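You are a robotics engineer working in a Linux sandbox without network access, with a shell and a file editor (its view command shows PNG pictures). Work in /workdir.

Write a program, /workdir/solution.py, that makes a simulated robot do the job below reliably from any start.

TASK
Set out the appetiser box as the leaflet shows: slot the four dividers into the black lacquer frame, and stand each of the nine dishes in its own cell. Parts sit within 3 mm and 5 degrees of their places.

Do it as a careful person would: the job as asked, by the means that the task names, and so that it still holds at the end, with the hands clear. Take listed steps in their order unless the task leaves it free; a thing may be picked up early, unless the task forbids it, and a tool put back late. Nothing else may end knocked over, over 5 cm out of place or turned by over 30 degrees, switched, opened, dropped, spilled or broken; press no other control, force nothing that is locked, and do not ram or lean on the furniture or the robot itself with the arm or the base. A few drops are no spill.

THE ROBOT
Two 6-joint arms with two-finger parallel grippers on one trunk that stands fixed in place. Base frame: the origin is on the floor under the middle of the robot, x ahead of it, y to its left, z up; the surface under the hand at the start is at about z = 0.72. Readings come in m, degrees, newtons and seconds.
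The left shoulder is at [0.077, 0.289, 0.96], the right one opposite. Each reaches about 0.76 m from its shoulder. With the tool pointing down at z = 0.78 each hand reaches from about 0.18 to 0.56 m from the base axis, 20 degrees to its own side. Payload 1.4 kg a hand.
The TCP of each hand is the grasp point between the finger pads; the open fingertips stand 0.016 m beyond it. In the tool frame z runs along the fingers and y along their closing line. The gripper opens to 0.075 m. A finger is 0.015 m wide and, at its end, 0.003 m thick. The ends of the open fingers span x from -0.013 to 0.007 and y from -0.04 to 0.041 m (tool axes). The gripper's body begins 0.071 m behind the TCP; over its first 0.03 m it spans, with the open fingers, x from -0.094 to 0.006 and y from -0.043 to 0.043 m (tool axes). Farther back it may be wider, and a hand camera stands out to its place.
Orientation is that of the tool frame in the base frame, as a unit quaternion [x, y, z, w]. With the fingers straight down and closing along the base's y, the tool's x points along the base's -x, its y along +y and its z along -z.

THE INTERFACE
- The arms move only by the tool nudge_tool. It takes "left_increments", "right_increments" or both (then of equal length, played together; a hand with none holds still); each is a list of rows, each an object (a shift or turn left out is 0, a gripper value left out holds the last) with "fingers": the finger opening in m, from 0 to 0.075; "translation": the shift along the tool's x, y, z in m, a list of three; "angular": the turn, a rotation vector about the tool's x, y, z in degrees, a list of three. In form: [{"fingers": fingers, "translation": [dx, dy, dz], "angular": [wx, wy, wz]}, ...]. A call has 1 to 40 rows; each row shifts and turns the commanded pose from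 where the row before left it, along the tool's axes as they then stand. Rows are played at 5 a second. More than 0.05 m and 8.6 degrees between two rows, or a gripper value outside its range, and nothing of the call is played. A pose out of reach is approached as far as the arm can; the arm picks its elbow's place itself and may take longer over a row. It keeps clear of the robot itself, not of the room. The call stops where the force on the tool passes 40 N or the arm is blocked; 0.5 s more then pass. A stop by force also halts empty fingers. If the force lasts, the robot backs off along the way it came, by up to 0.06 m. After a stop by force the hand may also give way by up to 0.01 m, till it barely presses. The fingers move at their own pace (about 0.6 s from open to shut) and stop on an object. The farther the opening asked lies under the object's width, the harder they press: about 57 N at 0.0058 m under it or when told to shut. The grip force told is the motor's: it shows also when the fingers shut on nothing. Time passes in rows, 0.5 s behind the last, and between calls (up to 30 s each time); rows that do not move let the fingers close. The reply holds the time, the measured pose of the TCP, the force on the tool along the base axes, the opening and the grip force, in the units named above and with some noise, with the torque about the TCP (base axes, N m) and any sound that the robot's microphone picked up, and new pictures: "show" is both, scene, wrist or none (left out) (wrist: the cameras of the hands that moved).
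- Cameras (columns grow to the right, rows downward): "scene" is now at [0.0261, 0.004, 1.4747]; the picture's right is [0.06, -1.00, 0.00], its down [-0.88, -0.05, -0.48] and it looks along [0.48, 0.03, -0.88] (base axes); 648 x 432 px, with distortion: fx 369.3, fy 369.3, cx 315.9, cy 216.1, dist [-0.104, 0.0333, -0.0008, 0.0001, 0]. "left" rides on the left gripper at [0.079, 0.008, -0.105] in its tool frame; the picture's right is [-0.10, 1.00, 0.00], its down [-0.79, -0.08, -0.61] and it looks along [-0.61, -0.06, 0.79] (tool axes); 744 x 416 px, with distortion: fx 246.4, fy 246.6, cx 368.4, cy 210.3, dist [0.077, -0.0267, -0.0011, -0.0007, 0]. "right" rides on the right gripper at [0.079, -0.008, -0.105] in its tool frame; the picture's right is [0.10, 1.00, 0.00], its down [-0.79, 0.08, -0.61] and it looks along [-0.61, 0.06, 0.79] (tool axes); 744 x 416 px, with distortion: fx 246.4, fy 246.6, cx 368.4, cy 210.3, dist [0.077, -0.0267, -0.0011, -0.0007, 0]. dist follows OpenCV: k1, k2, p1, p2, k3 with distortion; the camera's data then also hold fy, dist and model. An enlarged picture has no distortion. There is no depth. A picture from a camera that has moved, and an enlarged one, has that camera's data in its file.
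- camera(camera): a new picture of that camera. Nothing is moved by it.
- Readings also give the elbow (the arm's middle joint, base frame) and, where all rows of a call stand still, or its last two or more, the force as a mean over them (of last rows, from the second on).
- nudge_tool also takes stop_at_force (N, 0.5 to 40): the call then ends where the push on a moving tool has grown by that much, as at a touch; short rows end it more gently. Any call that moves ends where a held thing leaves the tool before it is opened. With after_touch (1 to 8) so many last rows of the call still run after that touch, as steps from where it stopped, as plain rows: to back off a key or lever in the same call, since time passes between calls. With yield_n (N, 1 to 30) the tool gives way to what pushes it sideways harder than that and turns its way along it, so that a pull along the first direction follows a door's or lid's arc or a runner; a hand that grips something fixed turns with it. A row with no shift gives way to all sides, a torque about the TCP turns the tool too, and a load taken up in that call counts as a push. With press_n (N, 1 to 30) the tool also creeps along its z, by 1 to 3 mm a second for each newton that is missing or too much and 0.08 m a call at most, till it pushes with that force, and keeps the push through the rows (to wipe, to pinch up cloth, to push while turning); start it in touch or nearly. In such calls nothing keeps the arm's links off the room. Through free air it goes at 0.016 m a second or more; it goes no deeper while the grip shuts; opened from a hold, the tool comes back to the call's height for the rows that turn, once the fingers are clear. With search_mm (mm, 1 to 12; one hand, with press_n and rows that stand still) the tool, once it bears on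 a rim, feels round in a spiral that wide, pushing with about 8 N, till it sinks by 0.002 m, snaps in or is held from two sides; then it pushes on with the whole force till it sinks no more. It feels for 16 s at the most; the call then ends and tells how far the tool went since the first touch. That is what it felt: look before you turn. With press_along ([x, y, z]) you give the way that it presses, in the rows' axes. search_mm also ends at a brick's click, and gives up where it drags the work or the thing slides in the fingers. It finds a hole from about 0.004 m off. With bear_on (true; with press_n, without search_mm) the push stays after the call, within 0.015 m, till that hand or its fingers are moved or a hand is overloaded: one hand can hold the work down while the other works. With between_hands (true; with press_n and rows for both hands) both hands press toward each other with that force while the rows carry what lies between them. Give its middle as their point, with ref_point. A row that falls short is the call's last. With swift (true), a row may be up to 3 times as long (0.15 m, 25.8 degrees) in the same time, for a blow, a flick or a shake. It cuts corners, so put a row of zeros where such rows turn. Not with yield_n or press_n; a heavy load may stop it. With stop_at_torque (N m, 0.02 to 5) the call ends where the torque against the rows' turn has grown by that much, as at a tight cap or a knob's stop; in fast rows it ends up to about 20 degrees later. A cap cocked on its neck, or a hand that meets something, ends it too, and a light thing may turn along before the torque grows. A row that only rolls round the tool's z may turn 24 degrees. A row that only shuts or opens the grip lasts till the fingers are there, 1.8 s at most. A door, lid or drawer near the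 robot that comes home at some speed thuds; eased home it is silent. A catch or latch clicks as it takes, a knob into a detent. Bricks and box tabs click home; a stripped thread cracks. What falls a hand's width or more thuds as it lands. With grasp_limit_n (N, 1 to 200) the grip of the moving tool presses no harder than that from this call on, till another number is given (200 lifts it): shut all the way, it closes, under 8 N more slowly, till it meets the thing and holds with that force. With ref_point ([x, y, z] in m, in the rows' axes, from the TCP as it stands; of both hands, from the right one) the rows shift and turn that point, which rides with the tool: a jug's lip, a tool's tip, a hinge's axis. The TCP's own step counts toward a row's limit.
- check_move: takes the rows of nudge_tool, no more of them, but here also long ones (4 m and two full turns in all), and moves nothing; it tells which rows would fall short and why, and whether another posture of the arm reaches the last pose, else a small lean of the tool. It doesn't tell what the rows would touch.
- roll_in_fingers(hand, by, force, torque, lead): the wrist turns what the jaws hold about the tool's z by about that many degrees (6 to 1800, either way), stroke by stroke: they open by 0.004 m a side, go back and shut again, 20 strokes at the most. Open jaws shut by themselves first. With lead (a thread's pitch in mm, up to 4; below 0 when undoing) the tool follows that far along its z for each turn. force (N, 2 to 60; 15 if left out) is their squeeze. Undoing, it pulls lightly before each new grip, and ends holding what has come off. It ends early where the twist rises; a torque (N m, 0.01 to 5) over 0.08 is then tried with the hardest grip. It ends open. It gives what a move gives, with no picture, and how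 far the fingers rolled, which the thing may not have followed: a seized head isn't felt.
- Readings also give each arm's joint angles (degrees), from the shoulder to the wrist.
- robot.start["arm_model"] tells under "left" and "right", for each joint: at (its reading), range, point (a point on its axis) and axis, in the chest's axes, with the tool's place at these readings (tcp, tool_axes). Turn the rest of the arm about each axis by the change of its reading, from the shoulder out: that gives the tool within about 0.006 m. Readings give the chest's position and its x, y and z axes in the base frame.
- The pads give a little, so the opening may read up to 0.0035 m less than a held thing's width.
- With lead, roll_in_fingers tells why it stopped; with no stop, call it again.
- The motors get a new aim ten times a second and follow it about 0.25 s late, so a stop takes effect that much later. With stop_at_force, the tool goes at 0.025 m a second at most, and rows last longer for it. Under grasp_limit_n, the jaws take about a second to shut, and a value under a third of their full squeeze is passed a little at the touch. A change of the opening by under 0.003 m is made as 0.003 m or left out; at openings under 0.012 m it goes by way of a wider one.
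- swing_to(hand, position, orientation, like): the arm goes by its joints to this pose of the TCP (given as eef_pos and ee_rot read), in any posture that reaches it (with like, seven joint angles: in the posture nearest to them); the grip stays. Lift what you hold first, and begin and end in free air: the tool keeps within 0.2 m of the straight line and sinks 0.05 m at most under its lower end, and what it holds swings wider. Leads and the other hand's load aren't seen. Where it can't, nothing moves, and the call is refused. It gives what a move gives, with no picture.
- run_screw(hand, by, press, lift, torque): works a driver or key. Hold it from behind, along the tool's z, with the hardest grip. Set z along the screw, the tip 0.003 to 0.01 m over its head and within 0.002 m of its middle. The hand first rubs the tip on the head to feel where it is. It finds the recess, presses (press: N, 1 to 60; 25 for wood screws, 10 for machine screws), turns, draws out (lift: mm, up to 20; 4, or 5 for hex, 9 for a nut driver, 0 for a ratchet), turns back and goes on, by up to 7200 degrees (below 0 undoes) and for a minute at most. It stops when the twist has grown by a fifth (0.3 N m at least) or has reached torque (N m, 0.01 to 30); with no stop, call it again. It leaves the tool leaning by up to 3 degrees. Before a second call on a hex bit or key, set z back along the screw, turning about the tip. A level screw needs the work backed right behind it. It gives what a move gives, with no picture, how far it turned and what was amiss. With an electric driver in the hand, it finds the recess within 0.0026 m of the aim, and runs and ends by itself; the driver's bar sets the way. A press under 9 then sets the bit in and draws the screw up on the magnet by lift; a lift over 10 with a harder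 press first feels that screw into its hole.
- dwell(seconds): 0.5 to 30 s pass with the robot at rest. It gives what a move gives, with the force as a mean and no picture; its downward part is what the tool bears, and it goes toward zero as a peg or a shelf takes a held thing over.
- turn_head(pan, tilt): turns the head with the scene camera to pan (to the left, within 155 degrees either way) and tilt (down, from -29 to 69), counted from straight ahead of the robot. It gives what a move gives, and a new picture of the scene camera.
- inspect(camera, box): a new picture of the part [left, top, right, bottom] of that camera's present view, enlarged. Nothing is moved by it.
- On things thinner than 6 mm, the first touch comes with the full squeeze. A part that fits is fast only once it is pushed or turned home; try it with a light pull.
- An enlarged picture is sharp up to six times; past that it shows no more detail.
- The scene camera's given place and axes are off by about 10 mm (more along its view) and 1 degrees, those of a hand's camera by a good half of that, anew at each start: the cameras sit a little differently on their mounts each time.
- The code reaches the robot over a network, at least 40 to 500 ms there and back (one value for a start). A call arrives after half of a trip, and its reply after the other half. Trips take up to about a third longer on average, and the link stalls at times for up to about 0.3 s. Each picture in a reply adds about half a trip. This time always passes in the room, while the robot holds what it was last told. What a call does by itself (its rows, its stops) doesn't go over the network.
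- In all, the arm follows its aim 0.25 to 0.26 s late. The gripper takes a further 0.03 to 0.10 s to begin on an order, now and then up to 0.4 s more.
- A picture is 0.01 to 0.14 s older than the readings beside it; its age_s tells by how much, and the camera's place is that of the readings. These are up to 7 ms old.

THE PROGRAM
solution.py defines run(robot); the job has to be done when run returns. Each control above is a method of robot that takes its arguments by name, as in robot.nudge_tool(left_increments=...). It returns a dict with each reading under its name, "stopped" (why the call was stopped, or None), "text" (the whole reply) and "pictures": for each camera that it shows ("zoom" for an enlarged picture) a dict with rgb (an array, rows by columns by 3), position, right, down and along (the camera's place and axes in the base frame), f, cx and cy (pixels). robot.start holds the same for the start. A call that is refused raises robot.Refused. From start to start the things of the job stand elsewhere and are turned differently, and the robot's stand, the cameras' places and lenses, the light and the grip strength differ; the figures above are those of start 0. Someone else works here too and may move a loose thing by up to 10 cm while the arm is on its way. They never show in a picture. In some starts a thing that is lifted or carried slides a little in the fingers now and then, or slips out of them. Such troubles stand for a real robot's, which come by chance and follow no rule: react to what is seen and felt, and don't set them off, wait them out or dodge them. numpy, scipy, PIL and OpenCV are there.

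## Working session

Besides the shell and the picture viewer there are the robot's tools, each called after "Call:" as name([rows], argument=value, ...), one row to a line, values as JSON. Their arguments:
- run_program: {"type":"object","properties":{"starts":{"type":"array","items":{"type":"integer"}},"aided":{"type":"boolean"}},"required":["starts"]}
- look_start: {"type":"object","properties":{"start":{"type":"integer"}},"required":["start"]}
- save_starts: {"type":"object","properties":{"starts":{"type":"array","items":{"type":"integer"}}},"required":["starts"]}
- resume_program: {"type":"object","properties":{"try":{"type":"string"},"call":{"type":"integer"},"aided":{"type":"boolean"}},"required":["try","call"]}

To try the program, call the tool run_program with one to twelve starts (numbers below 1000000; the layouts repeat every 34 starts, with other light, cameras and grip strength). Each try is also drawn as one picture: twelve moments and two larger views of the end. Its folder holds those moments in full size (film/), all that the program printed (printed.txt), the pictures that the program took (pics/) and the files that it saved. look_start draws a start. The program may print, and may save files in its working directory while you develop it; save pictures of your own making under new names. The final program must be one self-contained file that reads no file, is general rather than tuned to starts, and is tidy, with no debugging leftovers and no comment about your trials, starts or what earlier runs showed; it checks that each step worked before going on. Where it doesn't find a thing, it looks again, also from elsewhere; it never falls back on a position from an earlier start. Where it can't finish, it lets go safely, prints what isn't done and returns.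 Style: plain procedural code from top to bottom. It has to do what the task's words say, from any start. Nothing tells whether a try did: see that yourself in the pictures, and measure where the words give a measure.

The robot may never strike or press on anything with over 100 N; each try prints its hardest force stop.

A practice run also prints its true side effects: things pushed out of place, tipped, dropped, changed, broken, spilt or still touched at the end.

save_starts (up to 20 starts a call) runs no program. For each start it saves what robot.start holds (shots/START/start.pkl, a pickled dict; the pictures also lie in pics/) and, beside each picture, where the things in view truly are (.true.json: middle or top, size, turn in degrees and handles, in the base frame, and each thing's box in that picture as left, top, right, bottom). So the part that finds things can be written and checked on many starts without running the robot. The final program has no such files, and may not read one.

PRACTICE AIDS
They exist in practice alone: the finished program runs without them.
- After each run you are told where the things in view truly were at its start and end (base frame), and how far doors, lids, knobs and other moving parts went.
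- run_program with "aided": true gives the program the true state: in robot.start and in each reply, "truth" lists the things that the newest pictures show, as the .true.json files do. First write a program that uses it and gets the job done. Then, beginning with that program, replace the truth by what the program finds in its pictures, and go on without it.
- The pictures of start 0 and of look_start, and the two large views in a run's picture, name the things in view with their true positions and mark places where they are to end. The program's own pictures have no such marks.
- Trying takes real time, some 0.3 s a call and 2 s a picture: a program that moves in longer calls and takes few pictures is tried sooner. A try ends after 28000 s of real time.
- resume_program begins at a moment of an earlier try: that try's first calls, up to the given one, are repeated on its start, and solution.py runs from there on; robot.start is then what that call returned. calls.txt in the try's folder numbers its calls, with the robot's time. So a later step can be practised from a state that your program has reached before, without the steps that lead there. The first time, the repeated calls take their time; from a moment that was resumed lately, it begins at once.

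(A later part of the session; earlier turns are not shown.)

```bash
cd /workdir && cat dev/p9_main.py dev/dbg.py
```

```text
# ---------------------------------------------------------------- looking over the table

HEAD_TURNS = ((0, 58), (-22, 52), (22, 52), (0, 68))


def travel(bot, hand, goal, fingers=None):
    """Takes the hand up, then over the things on the table."""
    here = tool_now(bot, hand)
    raised = [shifted(T, max(0.0, TABLE + 0.11 - T[2, 3]) * UP) for T in (here, goal)]
    move(bot, hand, raised[0])
    move(bot, hand, raised[1], goal, step=0.045, fingers=None if hand == bot.bar_hand else fingers)


def park(bot, hand):
    rest = tool_pose([0.22, 0.45 * SIDE[hand], 1.0], 20 * SIDE[hand])
    if norm(tool_now(bot, hand)[:3, 3] - rest[:3, 3]) > 0.04:
        travel(bot, hand, rest, 0.075)
    if hand in bot.adrift:
        swing_home(bot, hand)


def turn_head(bot, turn):
    if bot.head != turn:
        bot.reply, bot.head = bot.robot.turn_head(pan=turn[0], tilt=turn[1]), turn
    return look(bot, "scene")


def table_views(bot):
    """Pictures of the table: from the head in several turns, then from each hand."""
    for turn in HEAD_TURNS:
        yield turn_head(bot, turn)
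    for hand, side in SIDE.items():
        for out, yaw in side * np.array([(25, -65), (15, 15), (-45, -45)]):
            travel(bot, hand, tool_pose(np.r_[ARM_BASE[hand] + 0.36 * turned(out)[:2, 0], 0.98], yaw), 0.075)
            yield look(bot, hand)
        park(bot, hand)


def locate_frame(bot, view):
    """Looks for the frame where it was, then wherever the picture shows a dark square."""
    if bot.area is not None and see_frame(bot, [view, look_at(bot, view.camera, frame_corners(bot))], share=0.62):
        return True
    place = find_frame(bot, view)
    if place is None:
        return False
    if bot.seated:
        place[2] += np.pi / 2 * np.round((bot.state[FRAME][2] - place[2]) / (np.pi / 2))
    assume(bot, FRAME, place, [0.012, 0.012, 0.05])
    return see_frame(bot, [view, look_at(bot, view.camera, frame_corners(bot))])


def add_finds(bot, view):
    """Adds the dishes and racked dividers that are still missing; tells whether all are found now."""
    for foot in (0.0, FRAME_FLOOR):
        for name, (spot, _) in find_dishes(bot, view, foot).items():
            apart = all(norm(spot - at) > 0.035 for at in bot.dishes.values())
            if apart and foot_height(bot, spot) == foot and name not in bot.fallen:
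                bot.dishes.setdefault(name, spot)
    racked = [colour for colour, _, _ in SLOTS[len(bot.seated) + holds_bar(bot):]]
    for colour in BAR_TINT:
        slots = bot.rack or bot.bars["red"]
        bars = [bar for bar in find_bars(bot, view, colour)
                if not slots or (np.abs(np.subtract(slots, bar))[:, :2] < [0.05, 0.12]).all(1).any()]
        bot.bars[colour] = max(bot.bars[colour], bars[:racked.count(colour)], key=len)
    return len(bot.dishes) + len(bot.fallen) == len(CELLS) and sum(map(len, bot.bars.values())) == len(racked)


def survey(bot):
    """Finds everything anew, looking from one place after another until nothing is missing."""
    for hand in SIDE:
        park(bot, hand)
    bot.cov[MOUNT["scene"], MOUNT["scene"]] += spread(0.003, 0.05)
    bot.dishes, bot.bars, frame_seen = {}, {colour: [] for colour in BAR_TINT}, False
    for view in table_views(bot):
        frame_seen = frame_seen or locate_frame(bot, view)
        complete = frame_seen and add_finds(bot, view)
        if complete:
            break
    note('   survey', view.camera, bot.head, len(bot.dishes), [len(b) for b in bot.bars.values()], bot.state[FRAME])
    if not frame_seen:
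        raise Trouble("the frame is not to be seen")
    for hand in SIDE:
        park(bot, hand)
    if view.camera != "scene" or bot.head != HEAD_TURNS[0]:
        view = turn_head(bot, HEAD_TURNS[0])
    if not bot.seated and not bot.rack:
        bot.rack = [place for places in bot.bars.values() for place in places]
    if bot.area is None:
        things = np.vstack([*bot.dishes.values(), frame_corners(bot)[:, :2], *[place[:2] for place in bot.rack]])
        bot.table_edge = find_table_edge(bot, view, things[:, 0].min() - 0.01)
        bot.area = np.array([[bot.table_edge + 0.06, things[:, 1].min() - 0.1], things.max(0) + [0.04, 0.1]])
    bot.bare |= find_bare_table(bot, view)
    if complete and not bot.fallen and not bot.bar_tries:
        bot.before = view


def take_stock(bot):
    """Surveys the table and sets right what has fallen."""
    for _ in range(8):
        survey(bot)
        lost = [name for name in CELLS if name not in bot.dishes]
        if not lost or bot.before is None:
            return
        rescue_dish(bot, lost[0])
    raise Trouble("a fallen dish won't stand up")


def calibration_poses(hand, centre):
    out, side = centre - ARM_BASE[hand], SIDE[hand]
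    for aside, swing, short, height, lean in ((0, 0, 0.15, 0.21, 60), (15, -45, 0.07, 0.15, 50), (-4, 35, 0.07, 0.15, 50)):
        spot = ARM_BASE[hand] + min(norm(out) - short, 0.47) * turned(heading(out) + aside * side)[:2, 0]
        tilt = lean - heading([norm(centre - spot) + 0.24, height + 0.05])
        yield tool_pose(np.r_[spot, TABLE + height], heading(out) + swing * side, tilt, -swing * side / 5)


def calibrate_arm(bot, hand):
    """Looks at the frame from several sides, which tells how far off the arm's readings are."""
    seen = 0
    for T in calibration_poses(hand, bot.state[FRAME][:2]):
        travel(bot, hand, T, 0.075)
        view = look(bot, hand)
        calibrate_fingers(bot, view)
        seen += see_frame(bot, [view, look_at(bot, hand, frame_corners(bot), 25)])
    park(bot, hand)
    if seen < 2:
        raise Trouble(f"the {hand} hand's camera does not find the frame")
    bot.calibrated.add(hand)


# ---------------------------------------------------------------- the job

SETBACKS, CORRECTIONS, TOLERANCE = 15, 3, 0.003


def new_bot(robot):
    """All that is known of the robot and the table."""
    state, cov = first_belief()
    lens = {camera: make_view(picture, camera) for camera, picture in robot.start["pictures"].items()}
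    command = {hand: read_pose(robot.start, hand) for hand in SIDE}
    bot = SimpleNamespace(
        robot=robot, reply=robot.start, state=state, cov=cov, lens=lens, command=command, adrift=set(SIDE), head=None,
        mount={hand: inv(command[hand]) @ lens[hand].pose for hand in SIDE},
        last_look={hand: lens[hand].pose for hand in SIDE}, calibrated=set(), grasp=np.eye(4),
        table_edge=None, area=None, bare=np.zeros(GRID.shape[:2], bool), before=None, rack=[], bars={}, bar_hand=None, bar_from=None, bar_tries=0, seated=[],
        dishes={}, fallen=set(), corrections=dict.fromkeys(CELLS, 0), standing=set())
    for hand in SIDE:
        calibrate_fingers(bot, lens[hand])
    return bot


def bring_frame(bot):
    """Draws the frame to where both hands reach all of it, moving dishes that are in its way."""
    for _ in range(12):
        inside = [name for name, spot in bot.dishes.items() if foot_height(bot, spot)]
        if bot.seated or bot.bar_hand or (within_reach(bot.state[FRAME]) and not inside):
            return
        way, blocking = plan_drag(bot)
        blocking = inside + blocking
        note('== frame', bot.state[FRAME], blocking)
        if blocking:
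            put_aside(bot, blocking[0], swept(way))
        else:
            drag_frame(bot, way)
        take_stock(bot)
    raise Trouble("the frame is still out of reach")


def dish_miss(bot, name):
    """The way from the middle of its cell to a dish as the head sees it, or None if it is not in there."""
    if name not in bot.dishes:
        raise Trouble(f"the {name} dish is not to be seen")
    if norm(bot.dishes[name] - cell_spot(bot, name)) > 0.02:
        return None
    assume(bot, TARGET, np.r_[bot.dishes[name], 0], [0.003, 0.003, 0.001])
    if not see_standing_dish(bot, "scene", FRAME_FLOOR):
        hand = nearer_hand(bot.dishes[name])
        examine(bot, hand, name)
        see_frame(bot, [look(bot, hand)])
        park(bot, hand)
    note('   HEAD', name, mm(np.r_[(bot.state[TARGET][:2] - cell_spot(bot, name)) @ on_table(bot.state[FRAME])[:2, :2], 0]), true_miss(bot, name))
    return bot.state[TARGET][:2] - cell_spot(bot, name)


def serve_dish(bot, name):
    """Works on a dish until it is seen to stand in its place; tells whether anything had to be moved."""
    bot.standing.discard(name)
    for moves in range(8):
        miss, corrections = dish_miss(bot, name), bot.corrections[name]
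        if miss is not None and norm(miss) < TOLERANCE * (0.67 + 0.3 * min(corrections / CORRECTIONS, 1)):
            bot.standing.add(name)
            return moves > 0
        note('==', name, bot.state[FRAME])
        bot.corrections[name] += miss is not None
        set_dish(bot, name, -0.4 * miss if miss is not None and norm(miss) < 0.004 else np.zeros(2))
        take_stock(bot)
    raise Trouble(f"the {name} dish won't stand in its place")


def do_job(bot):
    """Goes on from wherever the job stands, in the leaflet's order."""
    take_stock(bot)
    for hand in SIDE:
        if hand not in bot.calibrated:
            calibrate_arm(bot, hand)
            take_stock(bot)
    bring_frame(bot)
    for slot in SLOTS[len(bot.seated):]:
        note('== bar', slot, bot.state[FRAME])
        set_bar(bot, slot)
        take_stock(bot)
    for _ in range(6):
        if not any([serve_dish(bot, name) for name in CELLS]):
            return
    raise Trouble("the dishes won't stay in their places")


def set_down(bot, hand):
    """Lowers what the hand holds until it touches something."""
    here = tool_now(bot, hand)
    with suppress(Trouble):
        move(bot, hand, shifted(here, (TABLE + 0.02 - here[2, 3]) * UP), step=0.005, stop_at_force=8)


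def back_off(bot):
    """Opens each hand, unless it has a divider, and raises it."""
    if not holds_bar(bot):
        bot.bar_hand = None
    for hand in SIDE:
        with suppress(Trouble, bot.robot.Refused):
            if holds_dish(bot, hand):
                set_down(bot, hand)
            if hand != bot.bar_hand:
                grip(bot, hand, min(max(opening(bot, hand) + 0.011, 0.024), 0.075))
            here = tool_now(bot, hand)
            move(bot, hand, shifted(here, max(0.0, TABLE + 0.11 - here[2, 3]) * UP), step=0.01)


def give_up(bot):
    """Puts down a held divider, clears the hands and tells what is left."""
    if holds_bar(bot):
        with suppress(Trouble, bot.robot.Refused):
            rack_bar(bot, bot.bar_hand)
    if holds_bar(bot):
        set_down(bot, bot.bar_hand)
    bot.bar_hand = None
    back_off(bot)
    for hand in SIDE:
        with suppress(Trouble, bot.robot.Refused):
            park(bot, hand)
    left = [f"a {colour} divider" for colour, _, _ in SLOTS[len(bot.seated):]]
    print("Not done:", ", ".join(left + [f"the {name} dish" for name in CELLS if name not in bot.standing]))


def run(robot):
    bot = new_bot(robot)
    for _ in range(SETBACKS):
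        try:
            do_job(bot)
            print("The four dividers are in and the nine dishes stand in their cells.")
            return
        except (Trouble, robot.Refused) as trouble:
            print("Setback:", trouble)
            keep_case(bot)
            back_off(bot)
    give_up(bot)
import pickle,sys
np.set_printoptions(precision=4,suppress=True,linewidth=170)
DBG={'n':0,'save':True,'keep':True,'log':None,'short':[]}
def note(*a):
    if DBG['log'] is None: print(*a)
    else: print(*a,file=DBG['log'],flush=True)
def debug(views,fit,outline,surprise,guess,expected,jump,spans):
    f=sys._getframe(2); tag=f.f_code.co_name
    if tag=='see_dish': tag=f.f_back.f_code.co_name
    tag=tag[4:]+'_'+views[0].camera[0]
    DBG['n']+=1
    if DBG.get('say',1): note(f"   [{DBG['n']}] {tag} found={fit.found} share={fit.share:.2f} surprise={surprise[0]:.1f}/{surprise[1]:.1f}")
    if not DBG['save']: return
    E=outline(inv(fit.pose)[:3,3])
    if DBG.get('keep') and (fit.share<0.62 or surprise[1]>4): pickle.dump(dict(views=[{k:(cv2.imencode('.png',x)[1] if k in('rgb','hidden') else x) for k,x in vars(v).items() if k!='tone'} for v in views],E=E,guess=guess,expected=expected,jump=jump,spans=spans,fit=vars(fit)),open(f"f{DBG['n']:03d}_{tag}.pkl",'wb'))
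    for i,v in enumerate(views):
        im=(255*(v.rgb/255.)**0.7).astype(np.uint8)[...,::-1].copy()
        X=apply(fit.pose,E[:,:3]); uv=project(v,X[X[:,2]>0.02]); ok=is_clear(v,uv)
        for u,o in zip(uv,ok):
            if (np.abs(u)<2000).all(): cv2.circle(im,tuple(np.round(u*16).astype(int).tolist()),12,(0,255,0) if o else (255,0,255),-1,cv2.LINE_AA,4)
        cv2.imwrite(f"d{DBG['n']:03d}_{tag}{i}.jpg",im,[cv2.IMWRITE_JPEG_QUALITY,80])
def truth(r,name): return [t for t in r['truth'] if name in t['name']]
def mm(p): return np.r_[np.array(p[:3])*1000,p[3:]].round(2)
class Proxy:
    def __init__(s,r): s.r=r; s.n=0; s.start=r.start; s.Refused=r.Refused
    def __getattr__(s,k):
        def call(**a):
            s.n+=1; f=sys._getframe(1); names=[]
            while f and len(names)<5: names.append(f.f_code.co_name); f=f.f_back
            r=getattr(s.r,k)(**a)
            if 'truth' in r: s.truth=r['truth']
            if k=='nudge_tool':
                h='left' if 'left_increments' in a else 'right'
                extra=[l for l in r['text'].split('\n') if l and not l.startswith(('time_s','left_','right_','chest','head pan','left joints allow','right joints allow','stopped in'))]
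                note(f"      #{s.n} {r['time_s']}s {h[0]} {[n for n in names if n not in('play','move','carry','<genexpr>','<listcomp>')][:2]} {len(a[h+'_increments'])} p={r[h+'_eef_pos']} w={r[h+'_width']} g={r[h+'_finger_force']} F={r[h+'_ft_force']}",'STOP '+str(r['stopped']) if r['stopped'] else '','TEXT '+' '.join(extra) if extra else '')
            return r
        return call
def true_things(bot): return {t['name']:t for t in getattr(bot.robot,'truth',[])}
def true_miss(bot,name):
    t=true_things(bot); f=t.get('lacquer frame'); d=t.get(name+' dish')
    if not f or not d: return ''
    yaw=np.degrees(bot.state[FRAME][2]); yaw+=wrapped(f['yaw']-yaw,90)
    return 'TRUE '+str((1000*((np.array(d['centre'])-f['centre'])[:2]@turned(yaw)[:2,:2]-CELLS[name])).round(1))
def pack(v): return {k:(cv2.imencode('.png',x)[1] if k in('rgb','hidden') else x) for k,x in vars(v).items() if k!='tone'}
def unpack(d):
    d=dict(d); d['rgb']=cv2.imdecode(d['rgb'],1); d['hidden']=cv2.imdecode(d['hidden'],0)
    d['tone']=cv2.GaussianBlur(np.sqrt(d['rgb'].astype(np.float32)+4),(0,0),0.7); return SimpleNamespace(**d)
def freeze(bot):
    d={k:v for k,v in vars(bot).items() if k not in('robot','lens','before','reply')}
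    d['lens']={c:pack(v) for c,v in bot.lens.items()}; d['reply']={k:v for k,v in bot.reply.items() if k!='pictures'}
    d['before']=pack(bot.before) if getattr(bot,'before',None) else None
    return pickle.loads(pickle.dumps(d))
def thaw(d,robot=None):
    bot=SimpleNamespace(**d); bot.robot=robot; bot.lens={c:unpack(v) for c,v in d['lens'].items()}
    bot.before=unpack(d['before']) if d['before'] else None
    return bot
def revive(robot,seated):
    r=robot.dwell(seconds=0.5); r['pictures']={c:robot.camera(camera=c)['pictures'][c] for c in ('left','right','scene')}
    robot.start=r; bot=new_bot(robot); bot.seated=SLOTS[:seated]; back_off(bot)
    for hand in SIDE: park(bot,hand)
    v=turn_head(bot,HEAD_TURNS[0]); bot.dishes={}; bot.bars={c:[] for c in BAR_TINT}
    bot.seated=[]; bot.state[FRAME]=find_frame(bot,v); loosen(bot,FRAME,[.012,.012,.05]); bot.seated=SLOTS[:seated]
    add_finds(bot,v); locate_frame(bot,v)
    for hand in SIDE: calibrate_arm(bot,hand)
    return bot
def keep_case(bot):
    n=getattr(bot.robot,'n',0); pickle.dump(freeze(bot),open(f'bot{n}.pkl','wb')); note('CASE',n)
def resumed(robot,cases):
    """cases: list of (run dir, call); picks the one whose time matches"""
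    for d,n in cases:
        f=pickle.load(open(f'/workdir/runs/{d}/bot{n}.pkl','rb'))
        if abs(f['reply']['time_s']-robot.start['time_s'])<3 and norm(np.subtract(f['reply']['left_eef_pos'],robot.start['left_eef_pos']))<0.02:
            bot=thaw(f,robot); bot.reply=robot.start
            if not hasattr(bot,'area'):
                bot.area=np.array([[0.27,-0.55],[0.68,0.55]]); bare=np.zeros(GRID.shape[:2],np.uint8)
                for p in bot.bare: bare|=(np.abs(GRID-p)<0.011).all(2)
                bot.bare=bare>0
            for k,v in NEW.items():
                if not hasattr(bot,k): setattr(bot,k,v)
            return bot
    raise SystemExit('no case')
NEW={'fallen':set(),'bar_tries':0}
def keep_views(bot,views,spot):
    DBG['n']+=1; pickle.dump(dict(bot=freeze(bot),spot=spot,views=[[None,pack(v)] for v in views],truth=getattr(bot.robot,'truth',None)),open(f"case{DBG['n']:03d}.pkl",'wb'))
def all_cases():
    import glob
    return [(f.split('/')[-2],int(f.split('bot')[-1][:-4])) for f in sorted(glob.glob('/workdir/runs/*/bot*.pkl'))]
```

```bash
cd /workdir && grep -n -E "^(PRINT|CASE)|the held thing" runs/050_start219/log.txt | cut -c1-200
```

```text
159:PRINT Setback: the omelette dish has gone from under the hand
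161:CASE 113
194:      #135 182.7s r ['carry_dish', 'bring_dish'] 20 p=[0.3539, -0.3157, 0.829] w=0.0265 g=0.0 F=[-0.3, -0.3, -0.4] STOP stopped in row 14 (right hand): the held thing left the tool; the commanded 
196:PRINT Setback: stopped in row 14 (right hand): the held thing left the tool; the commanded pose is now the measured one
198:CASE 135
599:PRINT Setback: the edamame dish does not stand in its cell
601:CASE 375
1065:      #668 938.5s r ['carry_dish', 'bring_dish'] 16 p=[0.6315, -0.1217, 0.8259] w=0.0119 g=0.1 F=[1.0, 0.6, -0.2] STOP stopped in row 7 (right hand): the held thing left the tool; the commanded p
1067:PRINT Setback: stopped in row 7 (right hand): the held thing left the tool; the commanded pose is now the measured one
1069:CASE 668
1287:PRINT Setback: the frame is not to be seen
1289:CASE 849
1349:PRINT Setback: the frame is not to be seen
1351:CASE 901
1508:PRINT Setback: the frame is not to be seen
1510:CASE 1034
1570:PRINT Setback: the frame is not to be seen
1572:CASE 1086
1695:PRINT Setback: the fallen radish dish is not to be found
1697:CASE 1189
1757:PRINT Setback: the frame is not to be seen
1759:CASE 1240
1840:PRINT Setback: the frame is not where it was
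1842:CASE 1303
1906:PRINT Setback: the frame is not to be seen
1908:CASE 1356
1982:PRINT Setback: the dish is not in the fingers
1984:CASE 1420
2209:PRINT Setback: the fallen edamame dish is not to be found
2211:CASE 1601
2337:PRINT Setback: the fallen edamame dish is not to be found
2339:CASE 1701
2356:PRINT Not done: the edamame dish, the cucumber dish, the plum dish
```

```bash
cd /workdir && sed -n 1040,1290p runs/050_start219/log.txt | grep -v -E "\['(travel|park)'" | cut -c1-230 | head -190
```

```text
        lag [-0.22  0.31 -1.79]
        lag [-0.26  0.05  1.29]
   [216] frame_s found=1039 share=0.76 surprise=0.9/0.9
   survey scene (0, 58) 9 [0, 0] [ 0.3754 -0.003   0.0119]
   [217] standing_dish_s found=113 share=0.94 surprise=3.3/3.3
   HEAD omelette [-1.09  1.64  0.  ] TRUE [-1.4  2. ]
== cucumber [ 0.3753 -0.003   0.012 ]
        lag [-0.31 -0.29  0.08]
        lag [-2.26 -0.64 -0.33]
   [218] standing_dish_r found=89 share=0.74 surprise=2.0/2.0
   set cucumber right None
   aside cucumber right namespace(spot=array([ 0.52, -0.18]), tilt=45, take_yaw=17.626813784118966, put_yaw=14.620873988631692)
      #663 929.9s r ['take_dish', 'move_dish'] 4 p=[0.6696, -0.1034, 0.8116] w=0.0699 g=0.1 F=[-3.9, -0.2, 0.5]  
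        lag [-2.07 -0.22  0.19]
   [219] standing_dish_r found=83 share=0.69 surprise=0.9/0.9
      #665 932.6s r ['take_dish', 'move_dish'] 8 p=[0.6706, -0.1042, 0.7557] w=0.0699 g=0.0 F=[-0.1, 0.0, 1.9]  
        lag [-2.11 -0.27  2.27]
   close [-4.57  0.37 42.25  0.   44.75  0.3 ]
      #666 934.3s r ['grip', 'close_on_dish'] 1 p=[0.6717, -0.1035, 0.7548] w=0.051 g=25.6 F=[1.7, 1.1, 3.1]  
        lag [-1.01  0.43  1.37]
      #667 935.6s r ['carry_dish', 'bring_dish'] 3 p=[0.6699, -0.1046, 0.7584] w=0.051 g=25.3 F=[-0.3, -0.6, -1.9]  
        lag [-1.85 -1.08 -6.38]
      #668 938.5s r ['carry_dish', 'bring_dish'] 16 p=[0.6315, -0.1217, 0.8259] w=0.0119 g=0.1 F=[1.0, 0.6, -0.2] STOP stopped in row 7 (right hand): the held thing left the tool; the commanded pose is now the measured one 
        lag [121.68  59.1   44.3 ]
PRINT Setback: stopped in row 7 (right hand): the held thing left the tool; the commanded pose is now the measured one
TRUTH [('lacquer frame', [0.368, -0.003, 0.735], -89.0, 0), ('red divider', [0.331, -0.003, 0.739], -89.0, 0), ('pale divider', [0.367, 0.034, 0.739], 1.0, 0), ('red divider', [0.404, -0.003, 0.739], -89.0, 0), ('pale divider', [0
CASE 668
      #669 939.4s l ['grip', 'back_off'] 1 p=[0.2161, 0.4413, 1.0016] w=0.0748 g=0.0 F=[-0.2, 0.2, 0.0]  
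        lag [0. 0. 0.]
      #670 940.3s l ['back_off', 'run'] 1 p=[0.2161, 0.4413, 1.0016] w=0.0748 g=0.0 F=[-0.1, 0.0, -0.4]  
        lag [0. 0. 0.]
      #671 941.4s r ['grip', 'back_off'] 1 p=[0.631, -0.1224, 0.8252] w=0.024 g=0.0 F=[-0.9, 0.1, 0.3]  
        lag [-0.5 -0.7 -0.7]
      #672 942.3s r ['back_off', 'run'] 1 p=[0.6289, -0.1232, 0.8228] w=0.024 g=0.0 F=[2.5, 0.6, 0.0]  
        lag [-2.06 -0.81 -2.41]
        lag [-0.25 -0.47 -1.52]
        lag [-1.12  2.18  1.2 ]
   [220] frame_s found=1019 share=0.75 surprise=1.1/1.1
   survey scene (0, 58) 8 [0, 0] [ 0.3753 -0.003   0.0118]
   changed [[0.658, 0.032], [0.308, -0.004], [0.742, -0.112], [0.294, -0.068], [0.478, -0.038], [0.398, -0.102], [0.278, 0.098], [0.344, 0.094], [0.48, -0.102], [0.418, 0.036]] [0.5608 0.2228 0.2187 0.2155 0.162  0.159  0.1573 0.1
        lag [-0.04  0.09 -0.  ]
        lag [ 1.1   2.08 -2.54]
        lag [ 1.05  1.17 -0.31]
        lag [-0.02  1.79 -0.72]
   food [0.658 0.032] 0
   poses [(0.7799999713897705, [0.2, -1.0, 0.0]), (0.6399999856948853, [0.2, -1.0, -0.0]), (0.47999998927116394, [0.8, 0.1, 0.5]), (0.47999998927116394, [-0.8, 0.5, 0.5]), (0.46000000834465027, [0.5, 0.6, -0.6])]
   fallen cucumber left [0.657  0.0282 0.7492] [ 0.1534 -0.9881  0.0144] {'name': 'cucumber dish', 'centre': [0.649, 0.031, 0.746], 'size': [0.052, 0.052, 0.045], 'yaw': -171.0, 'tilt': 90, 'foot_top_z': [0.71, 0.782]}
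   turn [ 9. 50. -0.] [0. 0. 0.] 0.075 put [0.42   0.22   0.7462] [17. -0.  0.] range(-30, 51, 10)
        lag [-2.08  1.6  -3.46]
        lag [-1.07  0.24 -0.43]
   still there 0.41008118
      #702 972.2s l ['rescue_dish', 'take_stock'] 9 p=[0.6517, 0.0333, 0.7458] w=0.0748 g=0.1 F=[0.3, 0.4, 0.8]  
        lag [-0.47  0.66  2.27]
      #703 974.4s l ['grip', 'rescue_dish'] 1 p=[0.6519, 0.0326, 0.7438] w=0.0448 g=25.4 F=[4.6, -3.0, 0.3]  
        lag [-0.27 -0.04  0.27]
      #704 979.1s l ['rescue_dish', 'take_stock'] 20 p=[0.4125, 0.2212, 0.8168] w=0.0448 g=25.1 F=[-2.4, 0.1, -1.0]  
        lag [ 1.17  1.82 -2.14]
      #705 980.6s l ['rescue_dish', 'take_stock'] 4 p=[0.4124, 0.2204, 0.7595] w=0.0448 g=25.3 F=[-0.4, -0.3, 0.2]  
        lag [1.   0.96 0.63]
      #706 982.3s l ['rescue_dish', 'take_stock'] 5 p=[0.4126, 0.2211, 0.748] w=0.0448 g=24.9 F=[1.8, 0.5, 2.1]  
        lag [1.25 1.69 1.14]
      #707 983.4s l ['grip', 'rescue_dish'] 1 p=[0.4117, 0.2203, 0.7478] w=0.0748 g=0.1 F=[-1.2, 0.4, -0.2]  
        lag [0.35 0.89 0.94]
      #708 985.9s l ['rise', 'rescue_dish'] 8 p=[0.4119, 0.2205, 0.8159] w=0.0748 g=0.1 F=[-1.9, 0.2, -0.5]  
        lag [ 0.32  0.22 -1.92]
        lag [ 0.42 -0.13 -1.62]
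        lag [-1.38 -0.28 -0.46]
   [222] frame_s found=1023 share=0.75 surprise=0.4/0.4
   survey scene (0, 58) 8 [0, 0] [ 0.3753 -0.003   0.0118]
   changed [[0.406, 0.214], [0.302, 0.004], [0.304, -0.084], [0.74, -0.112], [0.478, -0.038], [0.414, -0.098], [0.34, 0.096], [0.396, 0.094], [0.274, 0.096], [0.648, -0.098], [0.48, -0.102]] [0.6453 0.2183 0.216  0.215  0.1715 0.1
        lag [-1.27  0.45 -0.31]
        lag [-0.26 -1.23 -0.41]
        lag [ 0.45 -1.34 -0.53]
        lag [-0.83 -0.55 -2.03]
        lag [-0.59  0.27 -0.57]
        lag [-0.46  0.33 -0.1 ]
   food [0.406 0.214] 0
   poses [(0.7300000190734863, [0.3, -0.9, -0.0]), (0.38999998569488525, [-0.3, 0.2, 0.9]), (0.3700000047683716, [0.3, -0.2, -0.9]), (0.3499999940395355, [0.5, -0.2, -0.8]), (0.3400000035762787, [-0.1, 1.0, -0.2])]
   fallen cucumber left [0.393  0.214  0.7448] [ 0.3277 -0.9447 -0.0118] {'name': 'cucumber dish', 'centre': [0.384, 0.212, 0.746], 'size': [0.052, 0.052, 0.045], 'yaw': -162.0, 'tilt': 90, 'foot_top_z': [0.712, 0.78]}
   turn [-71. -30.  -0.] [0. 0. 0.] 0.075 put [0.38   0.22   0.7464] [-44.  50.  -0.] range(-30, 51, 10)
        lag [-0.33  0.    0.19]
        lag [-0.96 -0.3   1.75]
   still there 0.42553216
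      #733 1020.5s l ['rescue_dish', 'take_stock'] 9 p=[0.3819, 0.2208, 0.7541] w=0.0748 g=0.0 F=[-0.6, 1.1, 1.3]  
        lag [-0.29  2.93  4.74]
      #734 1022.6s l ['grip', 'rescue_dish'] 1 p=[0.379, 0.2192, 0.7533] w=0.051 g=26.4 F=[-1.6, 0.1, 3.7]  
        lag [-3.19  1.33  3.94]
      #735 1027.5s l ['rescue_dish', 'take_stock'] 21 p=[0.3666, 0.2203, 0.8108] w=0.051 g=25.2 F=[1.9, -0.9, -0.7]  
        lag [-3.01  1.75 -1.85]
      #736 1029.0s l ['rescue_dish', 'take_stock'] 4 p=[0.369, 0.2205, 0.7517] w=0.051 g=25.8 F=[-1.7, 0.9, 2.1]  
        lag [-0.63  1.99 -0.83]
      #737 1030.8s l ['rescue_dish', 'take_stock'] 5 p=[0.3679, 0.22, 0.739] w=0.051 g=25.7 F=[-0.7, -0.1, 1.3]  
        lag [-1.8   1.46 -1.43]
      #738 1031.9s l ['grip', 'rescue_dish'] 1 p=[0.3694, 0.2203, 0.7395] w=0.0751 g=0.1 F=[0.8, 0.2, 0.3]  
        lag [-0.3   1.76 -0.93]
      #739 1034.0s l ['rise', 'rescue_dish'] 7 p=[0.3685, 0.2205, 0.8076] w=0.0751 g=0.0 F=[-0.4, -0.5, -1.8]  
        lag [-0.82  0.2  -2.07]
        lag [ 0.77 -0.02 -1.03]
        lag [-1.41 -2.4   0.73]
   [224] frame_s found=1012 share=0.74 surprise=0.1/0.1
        lag [-0.31 -0.01  0.1 ]
        lag [-0.06  0.29  1.83]
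        lag [0.53 0.08 1.03]
        lag [0.08 0.98 1.24]
        lag [0.26 0.26 1.47]
        lag [0.98 0.42 0.46]
        lag [ 0.49  0.46 -0.1 ]
        lag [-0.15 -1.12  0.4 ]
        lag [-0.09  0.17 -0.54]
        lag [-1.97 -0.06 -2.6 ]
        lag [-1.59 -0.82 -1.34]
        lag [ 0.17 -0.37  1.06]
        lag [ 0.12 -0.1   0.08]
        lag [ 0.11 -0.38  1.9 ]
        lag [0.78 0.26 1.9 ]
        lag [ 0.06 -1.39 -0.73]
   survey right (0, 68) 8 [0, 0] [ 0.3753 -0.003   0.0118]
   changed [[0.368, 0.058], [0.408, 0.216], [0.42, -0.008], [0.412, -0.076], [0.474, -0.044], [0.342, -0.064], [0.478, 0.094], [0.74, -0.11], [0.322, 0.342], [0.828, -0.15], [0.656, -0.106], [0.508, 0.342]] [0.989  0.6038 0.5612 0
        lag [ 0.42 -0.64  0.04]
        lag [-0.12  2.79 -0.77]
        lag [ 0.29  2.28 -0.91]
        lag [-1.43  0.56 -1.01]
        lag [-0.48  0.03  0.02]
        lag [ 0.2  -0.91 -0.37]
   food [0.368 0.058] 0
   poses [(0.7699999809265137, [-0.1, 0.9, 0.4]), (0.6700000166893005, [-0.2, 0.8, 0.5]), (0.5600000023841858, [0.2, 0.4, -0.9]), (0.5, [-0.3, 0.1, 0.9]), (0.4699999988079071, [-0.1, 0.1, -1.0])]
   fallen black bean left [0.3686 0.0658 0.7549] [-0.0646  0.915   0.3981] {'name': 'black bean dish', 'centre': [0.362, 0.065, 0.755], 'size': [0.052, 0.052, 0.045], 'yaw': -29.0, 'tilt': 62, 'foot_top_z': [0.713, 0.797]}
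   turn [-86.  40.   0.] [-0.     0.004  0.005] 0.075 put [0.4594 0.2171 0.7487] [-101.  -30.    0.] range(-30, 51, 10)
        lag [ 0.01 -0.83  0.65]
        lag [-0.2   0.52  0.1 ]
   still there 0.5788514
      #794 1123.3s l ['rescue_dish', 'take_stock'] 9 p=[0.3616, 0.0723, 0.7616] w=0.0751 g=0.1 F=[-1.2, 1.0, 7.7]  
        lag [ 4.07 -2.11  3.3 ]
      #795 1129.0s l ['grip', 'rescue_dish'] 1 p=[0.3536, 0.0733, 0.7579] w=0.0556 g=23.8 F=[-2.5, 0.1, 0.1]  
        lag [-3.93 -1.11 -0.4 ]
      #796 1133.3s l ['rescue_dish', 'take_stock'] 18 p=[0.4473, 0.221, 0.819] w=0.0529 g=27.9 F=[-2.8, 1.6, -0.4]  
        lag [-1.13 -2.6  -0.6 ]
      #797 1134.8s l ['rescue_dish', 'take_stock'] 4 p=[0.4468, 0.2221, 0.7674] w=0.0529 g=28.9 F=[0.8, 0.8, 14.9]  
        lag [-1.66 -1.45  7.84]
      #798 1136.5s l ['rescue_dish', 'take_stock'] 5 p=[0.4457, 0.2242, 0.7641] w=0.0529 g=28.4 F=[5.8, -2.6, 29.0]  
        lag [-2.75  0.66 16.54]
      #799 1137.6s l ['grip', 'rescue_dish'] 1 p=[0.4503, 0.2236, 0.7639] w=0.0745 g=0.1 F=[5.7, -2.6, 28.4]  
        lag [ 1.85  0.06 16.34]
      #800 1140.1s l ['rise', 'rescue_dish'] 9 p=[0.4503, 0.2249, 0.8316] w=0.0748 g=0.1 F=[0.5, -0.6, -1.2]  
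        lag [ 0.03  1.24 -2.31]
        lag [ 0.03 -0.1  -0.12]
        lag [ 0.44  1.81 -0.57]
   [226] frame_s found=658 share=0.48 surprise=0.7/0.6
   [227] frame_s found=648 share=0.48 surprise=1.3/1.2
   [228] frame_s found=636 share=0.47 surprise=1.4/1.3
   [229] frame_s found=655 share=0.48 surprise=1.2/1.1
   [230] frame_s found=690 share=0.51 surprise=1.1/1.0
   [231] frame_s found=677 share=0.50 surprise=1.1/1.1
   [232] frame_s found=613 share=0.45 surprise=1.6/1.6
   [233] frame_s found=632 share=0.46 surprise=1.4/1.4
        lag [ 0.23  0.28 -0.18]
        lag [ 0.61 -0.23  1.48]
   [234] frame_l found=150 share=0.46 surprise=2.1/2.1
   [235] frame_l found=51 share=0.05 surprise=3.0/2.9
        lag [-0.05  0.31  0.09]
        lag [-0.27  0.8   1.11]
   [236] frame_l found=4 share=0.15 surprise=1.5/1.4
        lag [0.46 0.71 0.12]
        lag [ 4.09 -2.7  -1.27]
   [237] frame_l found=34 share=0.07 surprise=2.2/2.1
   [238] frame_l found=41 share=0.04 surprise=5.6/5.0
        lag [ 2.71 -1.02 -1.24]
        lag [-0.25  0.3   0.74]
        lag [-0.04 -0.24  0.01]
        lag [ 0.27  0.97 -0.29]
   [239] frame_r found=21 share=0.10 surprise=2.9/2.7
   [240] frame_r found=26 share=0.13 surprise=1.9/1.8
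        lag [0.64 0.07 0.19]
        lag [ 0.48 -0.6   0.15]
   [241] frame_r found=5 share=0.03 surprise=0.4/0.4
        lag [ 0.22 -0.26 -0.13]
        lag [ 0.71  0.32 -1.14]
   [242] frame_r found=0 share=0.00 surprise=0.0/0.0
   [243] frame_r found=574 share=0.47 surprise=1.5/1.5
        lag [ 0.47 -0.02 -0.51]
        lag [ 0.04  1.92 -0.48]
   survey right (0, 68) 0 [0, 0] [0.386 0.004 0.   ]
PRINT Setback: the frame is not to be seen
TRUTH [('lacquer frame', [0.368, -0.003, 0.735], -89.0, 0), ('red divider', [0.373, 0.097, 0.765], -95.0, 16), ('pale divider', [0.412, 0.129, 0.75], -7.0, 16), ('red divider', [0.405, -0.002, 0.739], -89.0, 0), ('pale divider', [
CASE 849
      #850 1235.2s l ['grip', 'back_off'] 1 p=[0.2129, 0.4399, 1.0029] w=0.0748 g=0.1 F=[1.3, 1.0, 1.0]  
```

```bash
cd /workdir && cat dev/p8_fallen.py
```

```text
# ---------------------------------------------------------------- finding what has fallen

def changes(bot, height):
    """For each place near the job, how its colour differs from before the fall, and from the bare table."""
    (now, valid), (before, was_valid) = (top_view(bot, view, height) for view in (turn_head(bot, HEAD_TURNS[0]), bot.before))
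    near = ((bot.area[0] - [0.06, 0.05] < GRID) & (GRID < bot.area[1] + [0.15, 0.05])).all(2)
    return np.array([now - before, now]) @ SHADE_RED_YELLOW.T * (valid & was_valid & near)[..., None]


def edge_field(view, blur, tint):
    """At each pixel a vector that is 1 long on the crest of a clear edge.

    It points the way in which the tint rises or, with no tint, at twice the angle of the edge's normal.
    """
    tone = cv2.GaussianBlur(view.tone @ np.float32(tint)[:, None] if tint.any() else view.tone, (0, 0), blur)
    slope = np.atleast_3d(cv2.Sobel(tone, -1, 1, 0) + 1j * cv2.Sobel(tone, -1, 0, 1)) * blur / 8
    crest = cv2.dilate((np.abs(slope) ** 2).sum(2), np.ones(2 * [2 * int(blur) + 1]))
    field = (slope * (np.abs(slope) if tint.any() else slope)).sum(2) * (view.hidden == 0) / (crest + (0.12 + 0.15 * tint.any()) ** 2)
    field[[0, -1]] = field[:, [0, -1]] = 0
    return np.float32(np.dstack([field.real, field.imag]))


def edge_support(bot, view, outline, rotations, centres, blur):
    """For each rotation and centre of a thing, how well the picture's edges follow its outline, from 0 to 1."""
    camera, middle, tint = true_camera(bot, bot.state, view), centres.mean(0), outline(np.ones(3))[0, 6:]
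    field = edge_field(view, max(0.7, blur * view.focal[0] / norm(camera[:3, 3] - middle)), tint)
    fold, support = 1 if tint.any() else 2, []
    for rotation in rotations:
        edges = outline((camera[:3, 3] - middle) @ rotation)
        T = inv(camera) @ pose(middle, rotation)
        points = apply(T, edges[:, :3])
        normal = (project(view, apply(T, edges[:, :3] + 1e-4 * edges[:, 3:6])) - project(view, points)) @ [1j, -1]
        pixels = project(view, np.float32(points) + np.float32((centres - middle) @ camera[:3, :3])[:, None])
        seen = sample(field, pixels).view(np.complex64)[..., 0] * np.complex64(np.exp(-1j * fold * np.angle(normal)))
        support.append((np.abs(seen) * (np.maximum(seen.real, 0) / (np.abs(seen) + 1e-6)) ** (32 / fold**2)).mean(1))
    return np.array(support)


def find_pose(bot, views, outline, rotations, centres, wobble):
    """The best of many poses of a thing, refined, and the support that pictures from several places give it.

    wobble is about half the step between the rotations, about the thing's own axes.
    """
    def scores(rotations, centres, blur):
        return np.mean([edge_support(bot, view, outline, rotations, centres, blur) for view in views], 0)

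    random, coarse, found = np.random.default_rng(0), scores(rotations, centres, 0.0016), []
    worth = coarse.max(1)
    while len(found) < 10 and worth.max() > 0:
        rotation, centre = rotations[worth.argmax()], centres[coarse[worth.argmax()].argmax()]
        worth[np.array(rotations)[:, :, 2] @ rotation[:, 2] > 0.85] = 0
        for size in (1.0, 0.7, 0.5, 0.35, 0.25):
            turns = [rotation, *(rotation @ Rotation.from_rotvec(size * random.normal(0, wobble, (16, 3)), True).as_matrix())]
            places = centre + np.vstack([np.zeros(3), size * random.normal(0, 0.003, (80, 3))])
            fine = scores(turns, places, 0.0003 + 0.0008 * size)
            turn, place = np.unravel_index(fine.argmax(), fine.shape)
            rotation, centre = turns[turn], places[place]
        places = centre + random.normal(0, 0.0008, (60, 3))
        found.append((np.mean([edge_support(bot, view, outline, [rotation], places, 0.0003).max() for view in views]), pose(centre, rotation)))
    note('   poses', [(float(round(s, 2)), T[:3, 2].round(1).tolist()) for s, T in sorted(found, key=lambda f: -f[0])[:5]])
    return max(found, key=lambda option: option[0], default=(0.0, None))


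def lattice(*ranges):
    return np.array(list(product(*ranges)))


# ---------------------------------------------------------------- standing a fallen dish up

DISH_MIDDLE = 0.022
CIRCLE = np.array([turned(yaw)[:, 0] for yaw in range(0, 360, 10)])
BOWL = [radius * CIRCLE + (height - DISH_MIDDLE) * UP for radius, height in (
    (0.0185, 0.0), (0.0238, 0.0095), (DISH_RADIUS, 0.02), (DISH_RADIUS, DISH_RIM))]


def loop_edges(corners, count):
    """Evenly spaced points round a polygon, each with the edge's direction."""
    corners = np.vstack([corners, corners[:1]])
    way = np.r_[0, np.cumsum(norm(np.diff(corners, axis=0), axis=1))]
    points = np.array([np.interp(np.linspace(0, way[-1], count + 1), way, axis) for axis in corners.T]).T
    return np.hstack([(points[1:] + points[:-1]) / 2, np.diff(points, axis=0)])


def bowl_outline(eye):
    """The silhouette of a dish about its middle, and the near half of an end that faces the eye."""
    points = np.vstack(BOWL)
    flattened = (points - eye) @ np.linalg.svd([eye])[2][1:].T / ((eye - points) @ eye)[:, None]
    edges = [loop_edges(points[cv2.convexHull(np.float32(flattened), returnPoints=False)[:, 0]], 60)]
    if abs(eye[2]) > 0.3 * norm(eye):
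        end = loop_edges(BOWL[-1], 36) if eye[2] > 0 else loop_edges(BOWL[0], 24)
        edges.append(end[end[:, :2] @ eye[:2] > 0.01 * norm(eye[:2])])
    return np.vstack(edges)


def fit_fallen_dish(bot, views, spot, food_in_sight):
    rotations = [turned(yaw, -lean) for lean in (range(0, 55, 18) if food_in_sight else range(36, 181, 18))
                 for yaw in np.arange(0, 360, 18 / max(np.sin(np.radians(lean)), 0.05))]
    centres = np.r_[spot, TABLE] + lattice(*2 * [np.linspace(-0.032, 0.032, 17)], np.linspace(0.022, 0.058, 7))
    return find_pose(bot, views, bowl_outline, rotations, centres, (8, 8, 0))


def dish_box(spot):
    return box_corners(np.r_[spot - 0.045, TABLE], np.r_[spot + 0.045, TABLE + 0.06])


def locate_fallen_dish(bot, name):
    """The hand that is nearer to a dish that has turned up somewhere, and the pose of the dish's middle."""
    score = ring_mean(norm(changes(bot, DISH_MIDDLE) * [1, 2, 2], axis=3).min(0).clip(0, 1), 0, 0.022)
    for spot in bot.dishes.values():
        score[norm(GRID - spot, axis=2) < 0.035] = 0
    note('   changed', GRID[peaks(score, 0.12, 0.03)].round(3).tolist(), score[peaks(score, 0.12, 0.03)])
    for spot in GRID[peaks(score, 0.2, 0.03)][:4]:
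        hand, views = nearer_hand(spot), []
        for T in viewpoints(bot, hand, spot):
            travel(bot, hand, T, 0.075)
            views.append(look_at(bot, hand, dish_box(spot)))
        keep_views(bot, views, spot)
        food, sure = find_dishes(bot, look(bot, hand), FRAME_FLOOR).get(name, (spot, 0))
        note('   food', food, sure)
        support, dish = fit_fallen_dish(bot, views, spot, sure > 3 and norm(food - spot) < 0.035) if views else (0.0, None)
        if support > 0.38 and all(norm(dish[:2, 3] - at) > 0.03 for at in bot.dishes.values()):
            return hand, dish
        park(bot, hand)
    raise Trouble(f"the fallen {name} dish is not to be found")


def room_for(hand, T, width, things):
    """The open hand's clearance at a pose, or 0 if the arm can't come down onto it."""
    within = min(leeway(hand, T), leeway(hand, shifted(T, DISH_CARRY * UP))) > 4 and abs(tool_angles(T)[0]) < 165
    return clearance(T, width, things) if within else 0.0


def work_place(bot, hand, name, things):
    """A free spot and a yaw at which the hand can tilt far round a dish, and those tilts."""
    spots = parking_spots(bot, hand, name, np.zeros((0, 3)))
    for span, spot, swing, least in product((80, 70, 60), spots, (0, -30, 30, -60, 60, -90, 90), (-30, -20, -40, -10)):
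        yaw = heading(spot - ARM_BASE[hand]) + swing
        ends = [tool_pose(np.r_[spot, TABLE + 0.028], yaw, tilt) for tilt in (least, least + span)]
        if all(room_for(hand, T, 0.075, things) > 0.009 for T in ends) and all(can_get_to(bot, hand, T) for T in ends):
            return spot, yaw, range(least, least + span + 1, 10)
    raise Trouble(f"there is no room to turn the {name} dish")


def fallen_dish_grips(hand, dish, things):
    """The cost, pose and opening of each grip across the dish or from end to end that has room."""
    for yaw, tilt in product(heading(dish[:, 2]) + np.arange(0, 360, 15), range(-40, 61, 10)):
        across = abs(turned(yaw)[:, 1] @ dish[:3, 2])
        for short, width in product((0.0, 0.006, 0.012), (0.075, 0.064)) if not 0.2 < across < 0.97 else ():
            T = tool_pose(dish[:3, 3], yaw, tilt) @ pose([0, 0, -short])
            gap = room_for(hand, T, width, things)
            if gap > 0.002:
                yield 1000 * (short + 2 * max(0.0, 0.008 - gap) - 0.7 * width) + 30 * min(across, 1 - across), T, width


def plan_turn(bot, hand, name, dish):
    """The grip and the set-down that leave the dish upright or, failing that, lying so that it can be turned next."""
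    things = obstacles(bot, name, dish[:2, 3])
    spot, yaw, tilts = work_place(bot, hand, name, obstacles(bot, name))
    aims = [tool_pose(np.zeros(3), yaw, tilt) for tilt in tilts] + [tool_pose(np.zeros(3), yaw + swing) for swing in (-90, 90)]
    options = []
    for (cost, take, width), aim in product(fallen_dish_grips(hand, dish, things), aims):
        axis, middle = (aim @ inv(take) @ dish)[:3, 2:].T
        lean = heading([axis[2], norm(axis[:2])])
        if abs(wrapped(lean, 90)) < 32 and abs(axis @ turned(yaw)[:, 1]) < 0.3:
            height = DISH_MIDDLE * abs(axis[2]) + DISH_RADIUS * norm(axis[:2])
            put = shifted(aim, np.r_[spot, TABLE + height] - middle)
            options.append((cost + 60 * round(lean / 90) + abs(wrapped(lean, 90)), take, width, put))
    for _, take, width, put in sorted(options, key=lambda option: option[0])[:200]:
        way = [shifted(T, DISH_CARRY * UP) for T in (take, put)] + [put]
        if room_for(hand, put, 0.075, things) > 0.004 and can_reach(bot, hand, way[0], take, *way):
            note('   turn', tool_angles(take).round(), (take[:3, 3] - dish[:3, 3]).round(3), width, 'put', put[:3, 3], tool_angles(put).round(), tilts)
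            return take, width, put
    raise Trouble(f"there is no room to grip the fallen {name} dish")


def rescue_dish(bot, name):
    """Finds a dish that has fallen and, unless it has landed on its foot, turns it toward upright."""
    hand, dish = locate_fallen_dish(bot, name)
    note('   fallen', name, hand, dish[:3, 3], dish[:3, 2], true_things(bot).get(name + ' dish'))
    spot = bot.dishes[name] = dish[:2, 3]
    if dish[2, 2] > 0.98 and dish[2, 3] < TABLE + foot_height(bot, spot) + DISH_MIDDLE + 0.005:
        bot.fallen.discard(name)
        return
    take, width, put = plan_turn(bot, hand, name, dish)
    travel(bot, hand, shifted(take, 0.05 * UP), width)
    near = dish[:3, 3] + lattice(*3 * [np.linspace(-0.006, 0.006, 7)])
    support = edge_support(bot, look_at(bot, hand, dish_box(spot)), bowl_outline, [dish[:3, :3]], near, 0.001).max()
    note('   still there', support)
    if support < 0.2:
        raise Trouble(f"the {name} dish has gone from under the hand")
    move(bot, hand, take, step=0.006)
    grip(bot, hand, 0.0, grasp_limit_n=DISH_SQUEEZE)
    for goals, step in (([shifted(T, DISH_CARRY * UP) for T in (take, put)], 0.02), ([shifted(put, 0.01 * UP)], 0.02), ([shifted(put, -0.002 * UP)], 0.003)):
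        if not holds_dish(bot, hand):
            raise Trouble("the dish is not in the fingers")
        move(bot, hand, *goals, step=step)
    grip(bot, hand, 0.075)
    rise(bot, hand, DISH_CARRY)
    if (put @ inv(take) @ dish)[2, 2] > 0.7:
        bot.fallen.discard(name)
```

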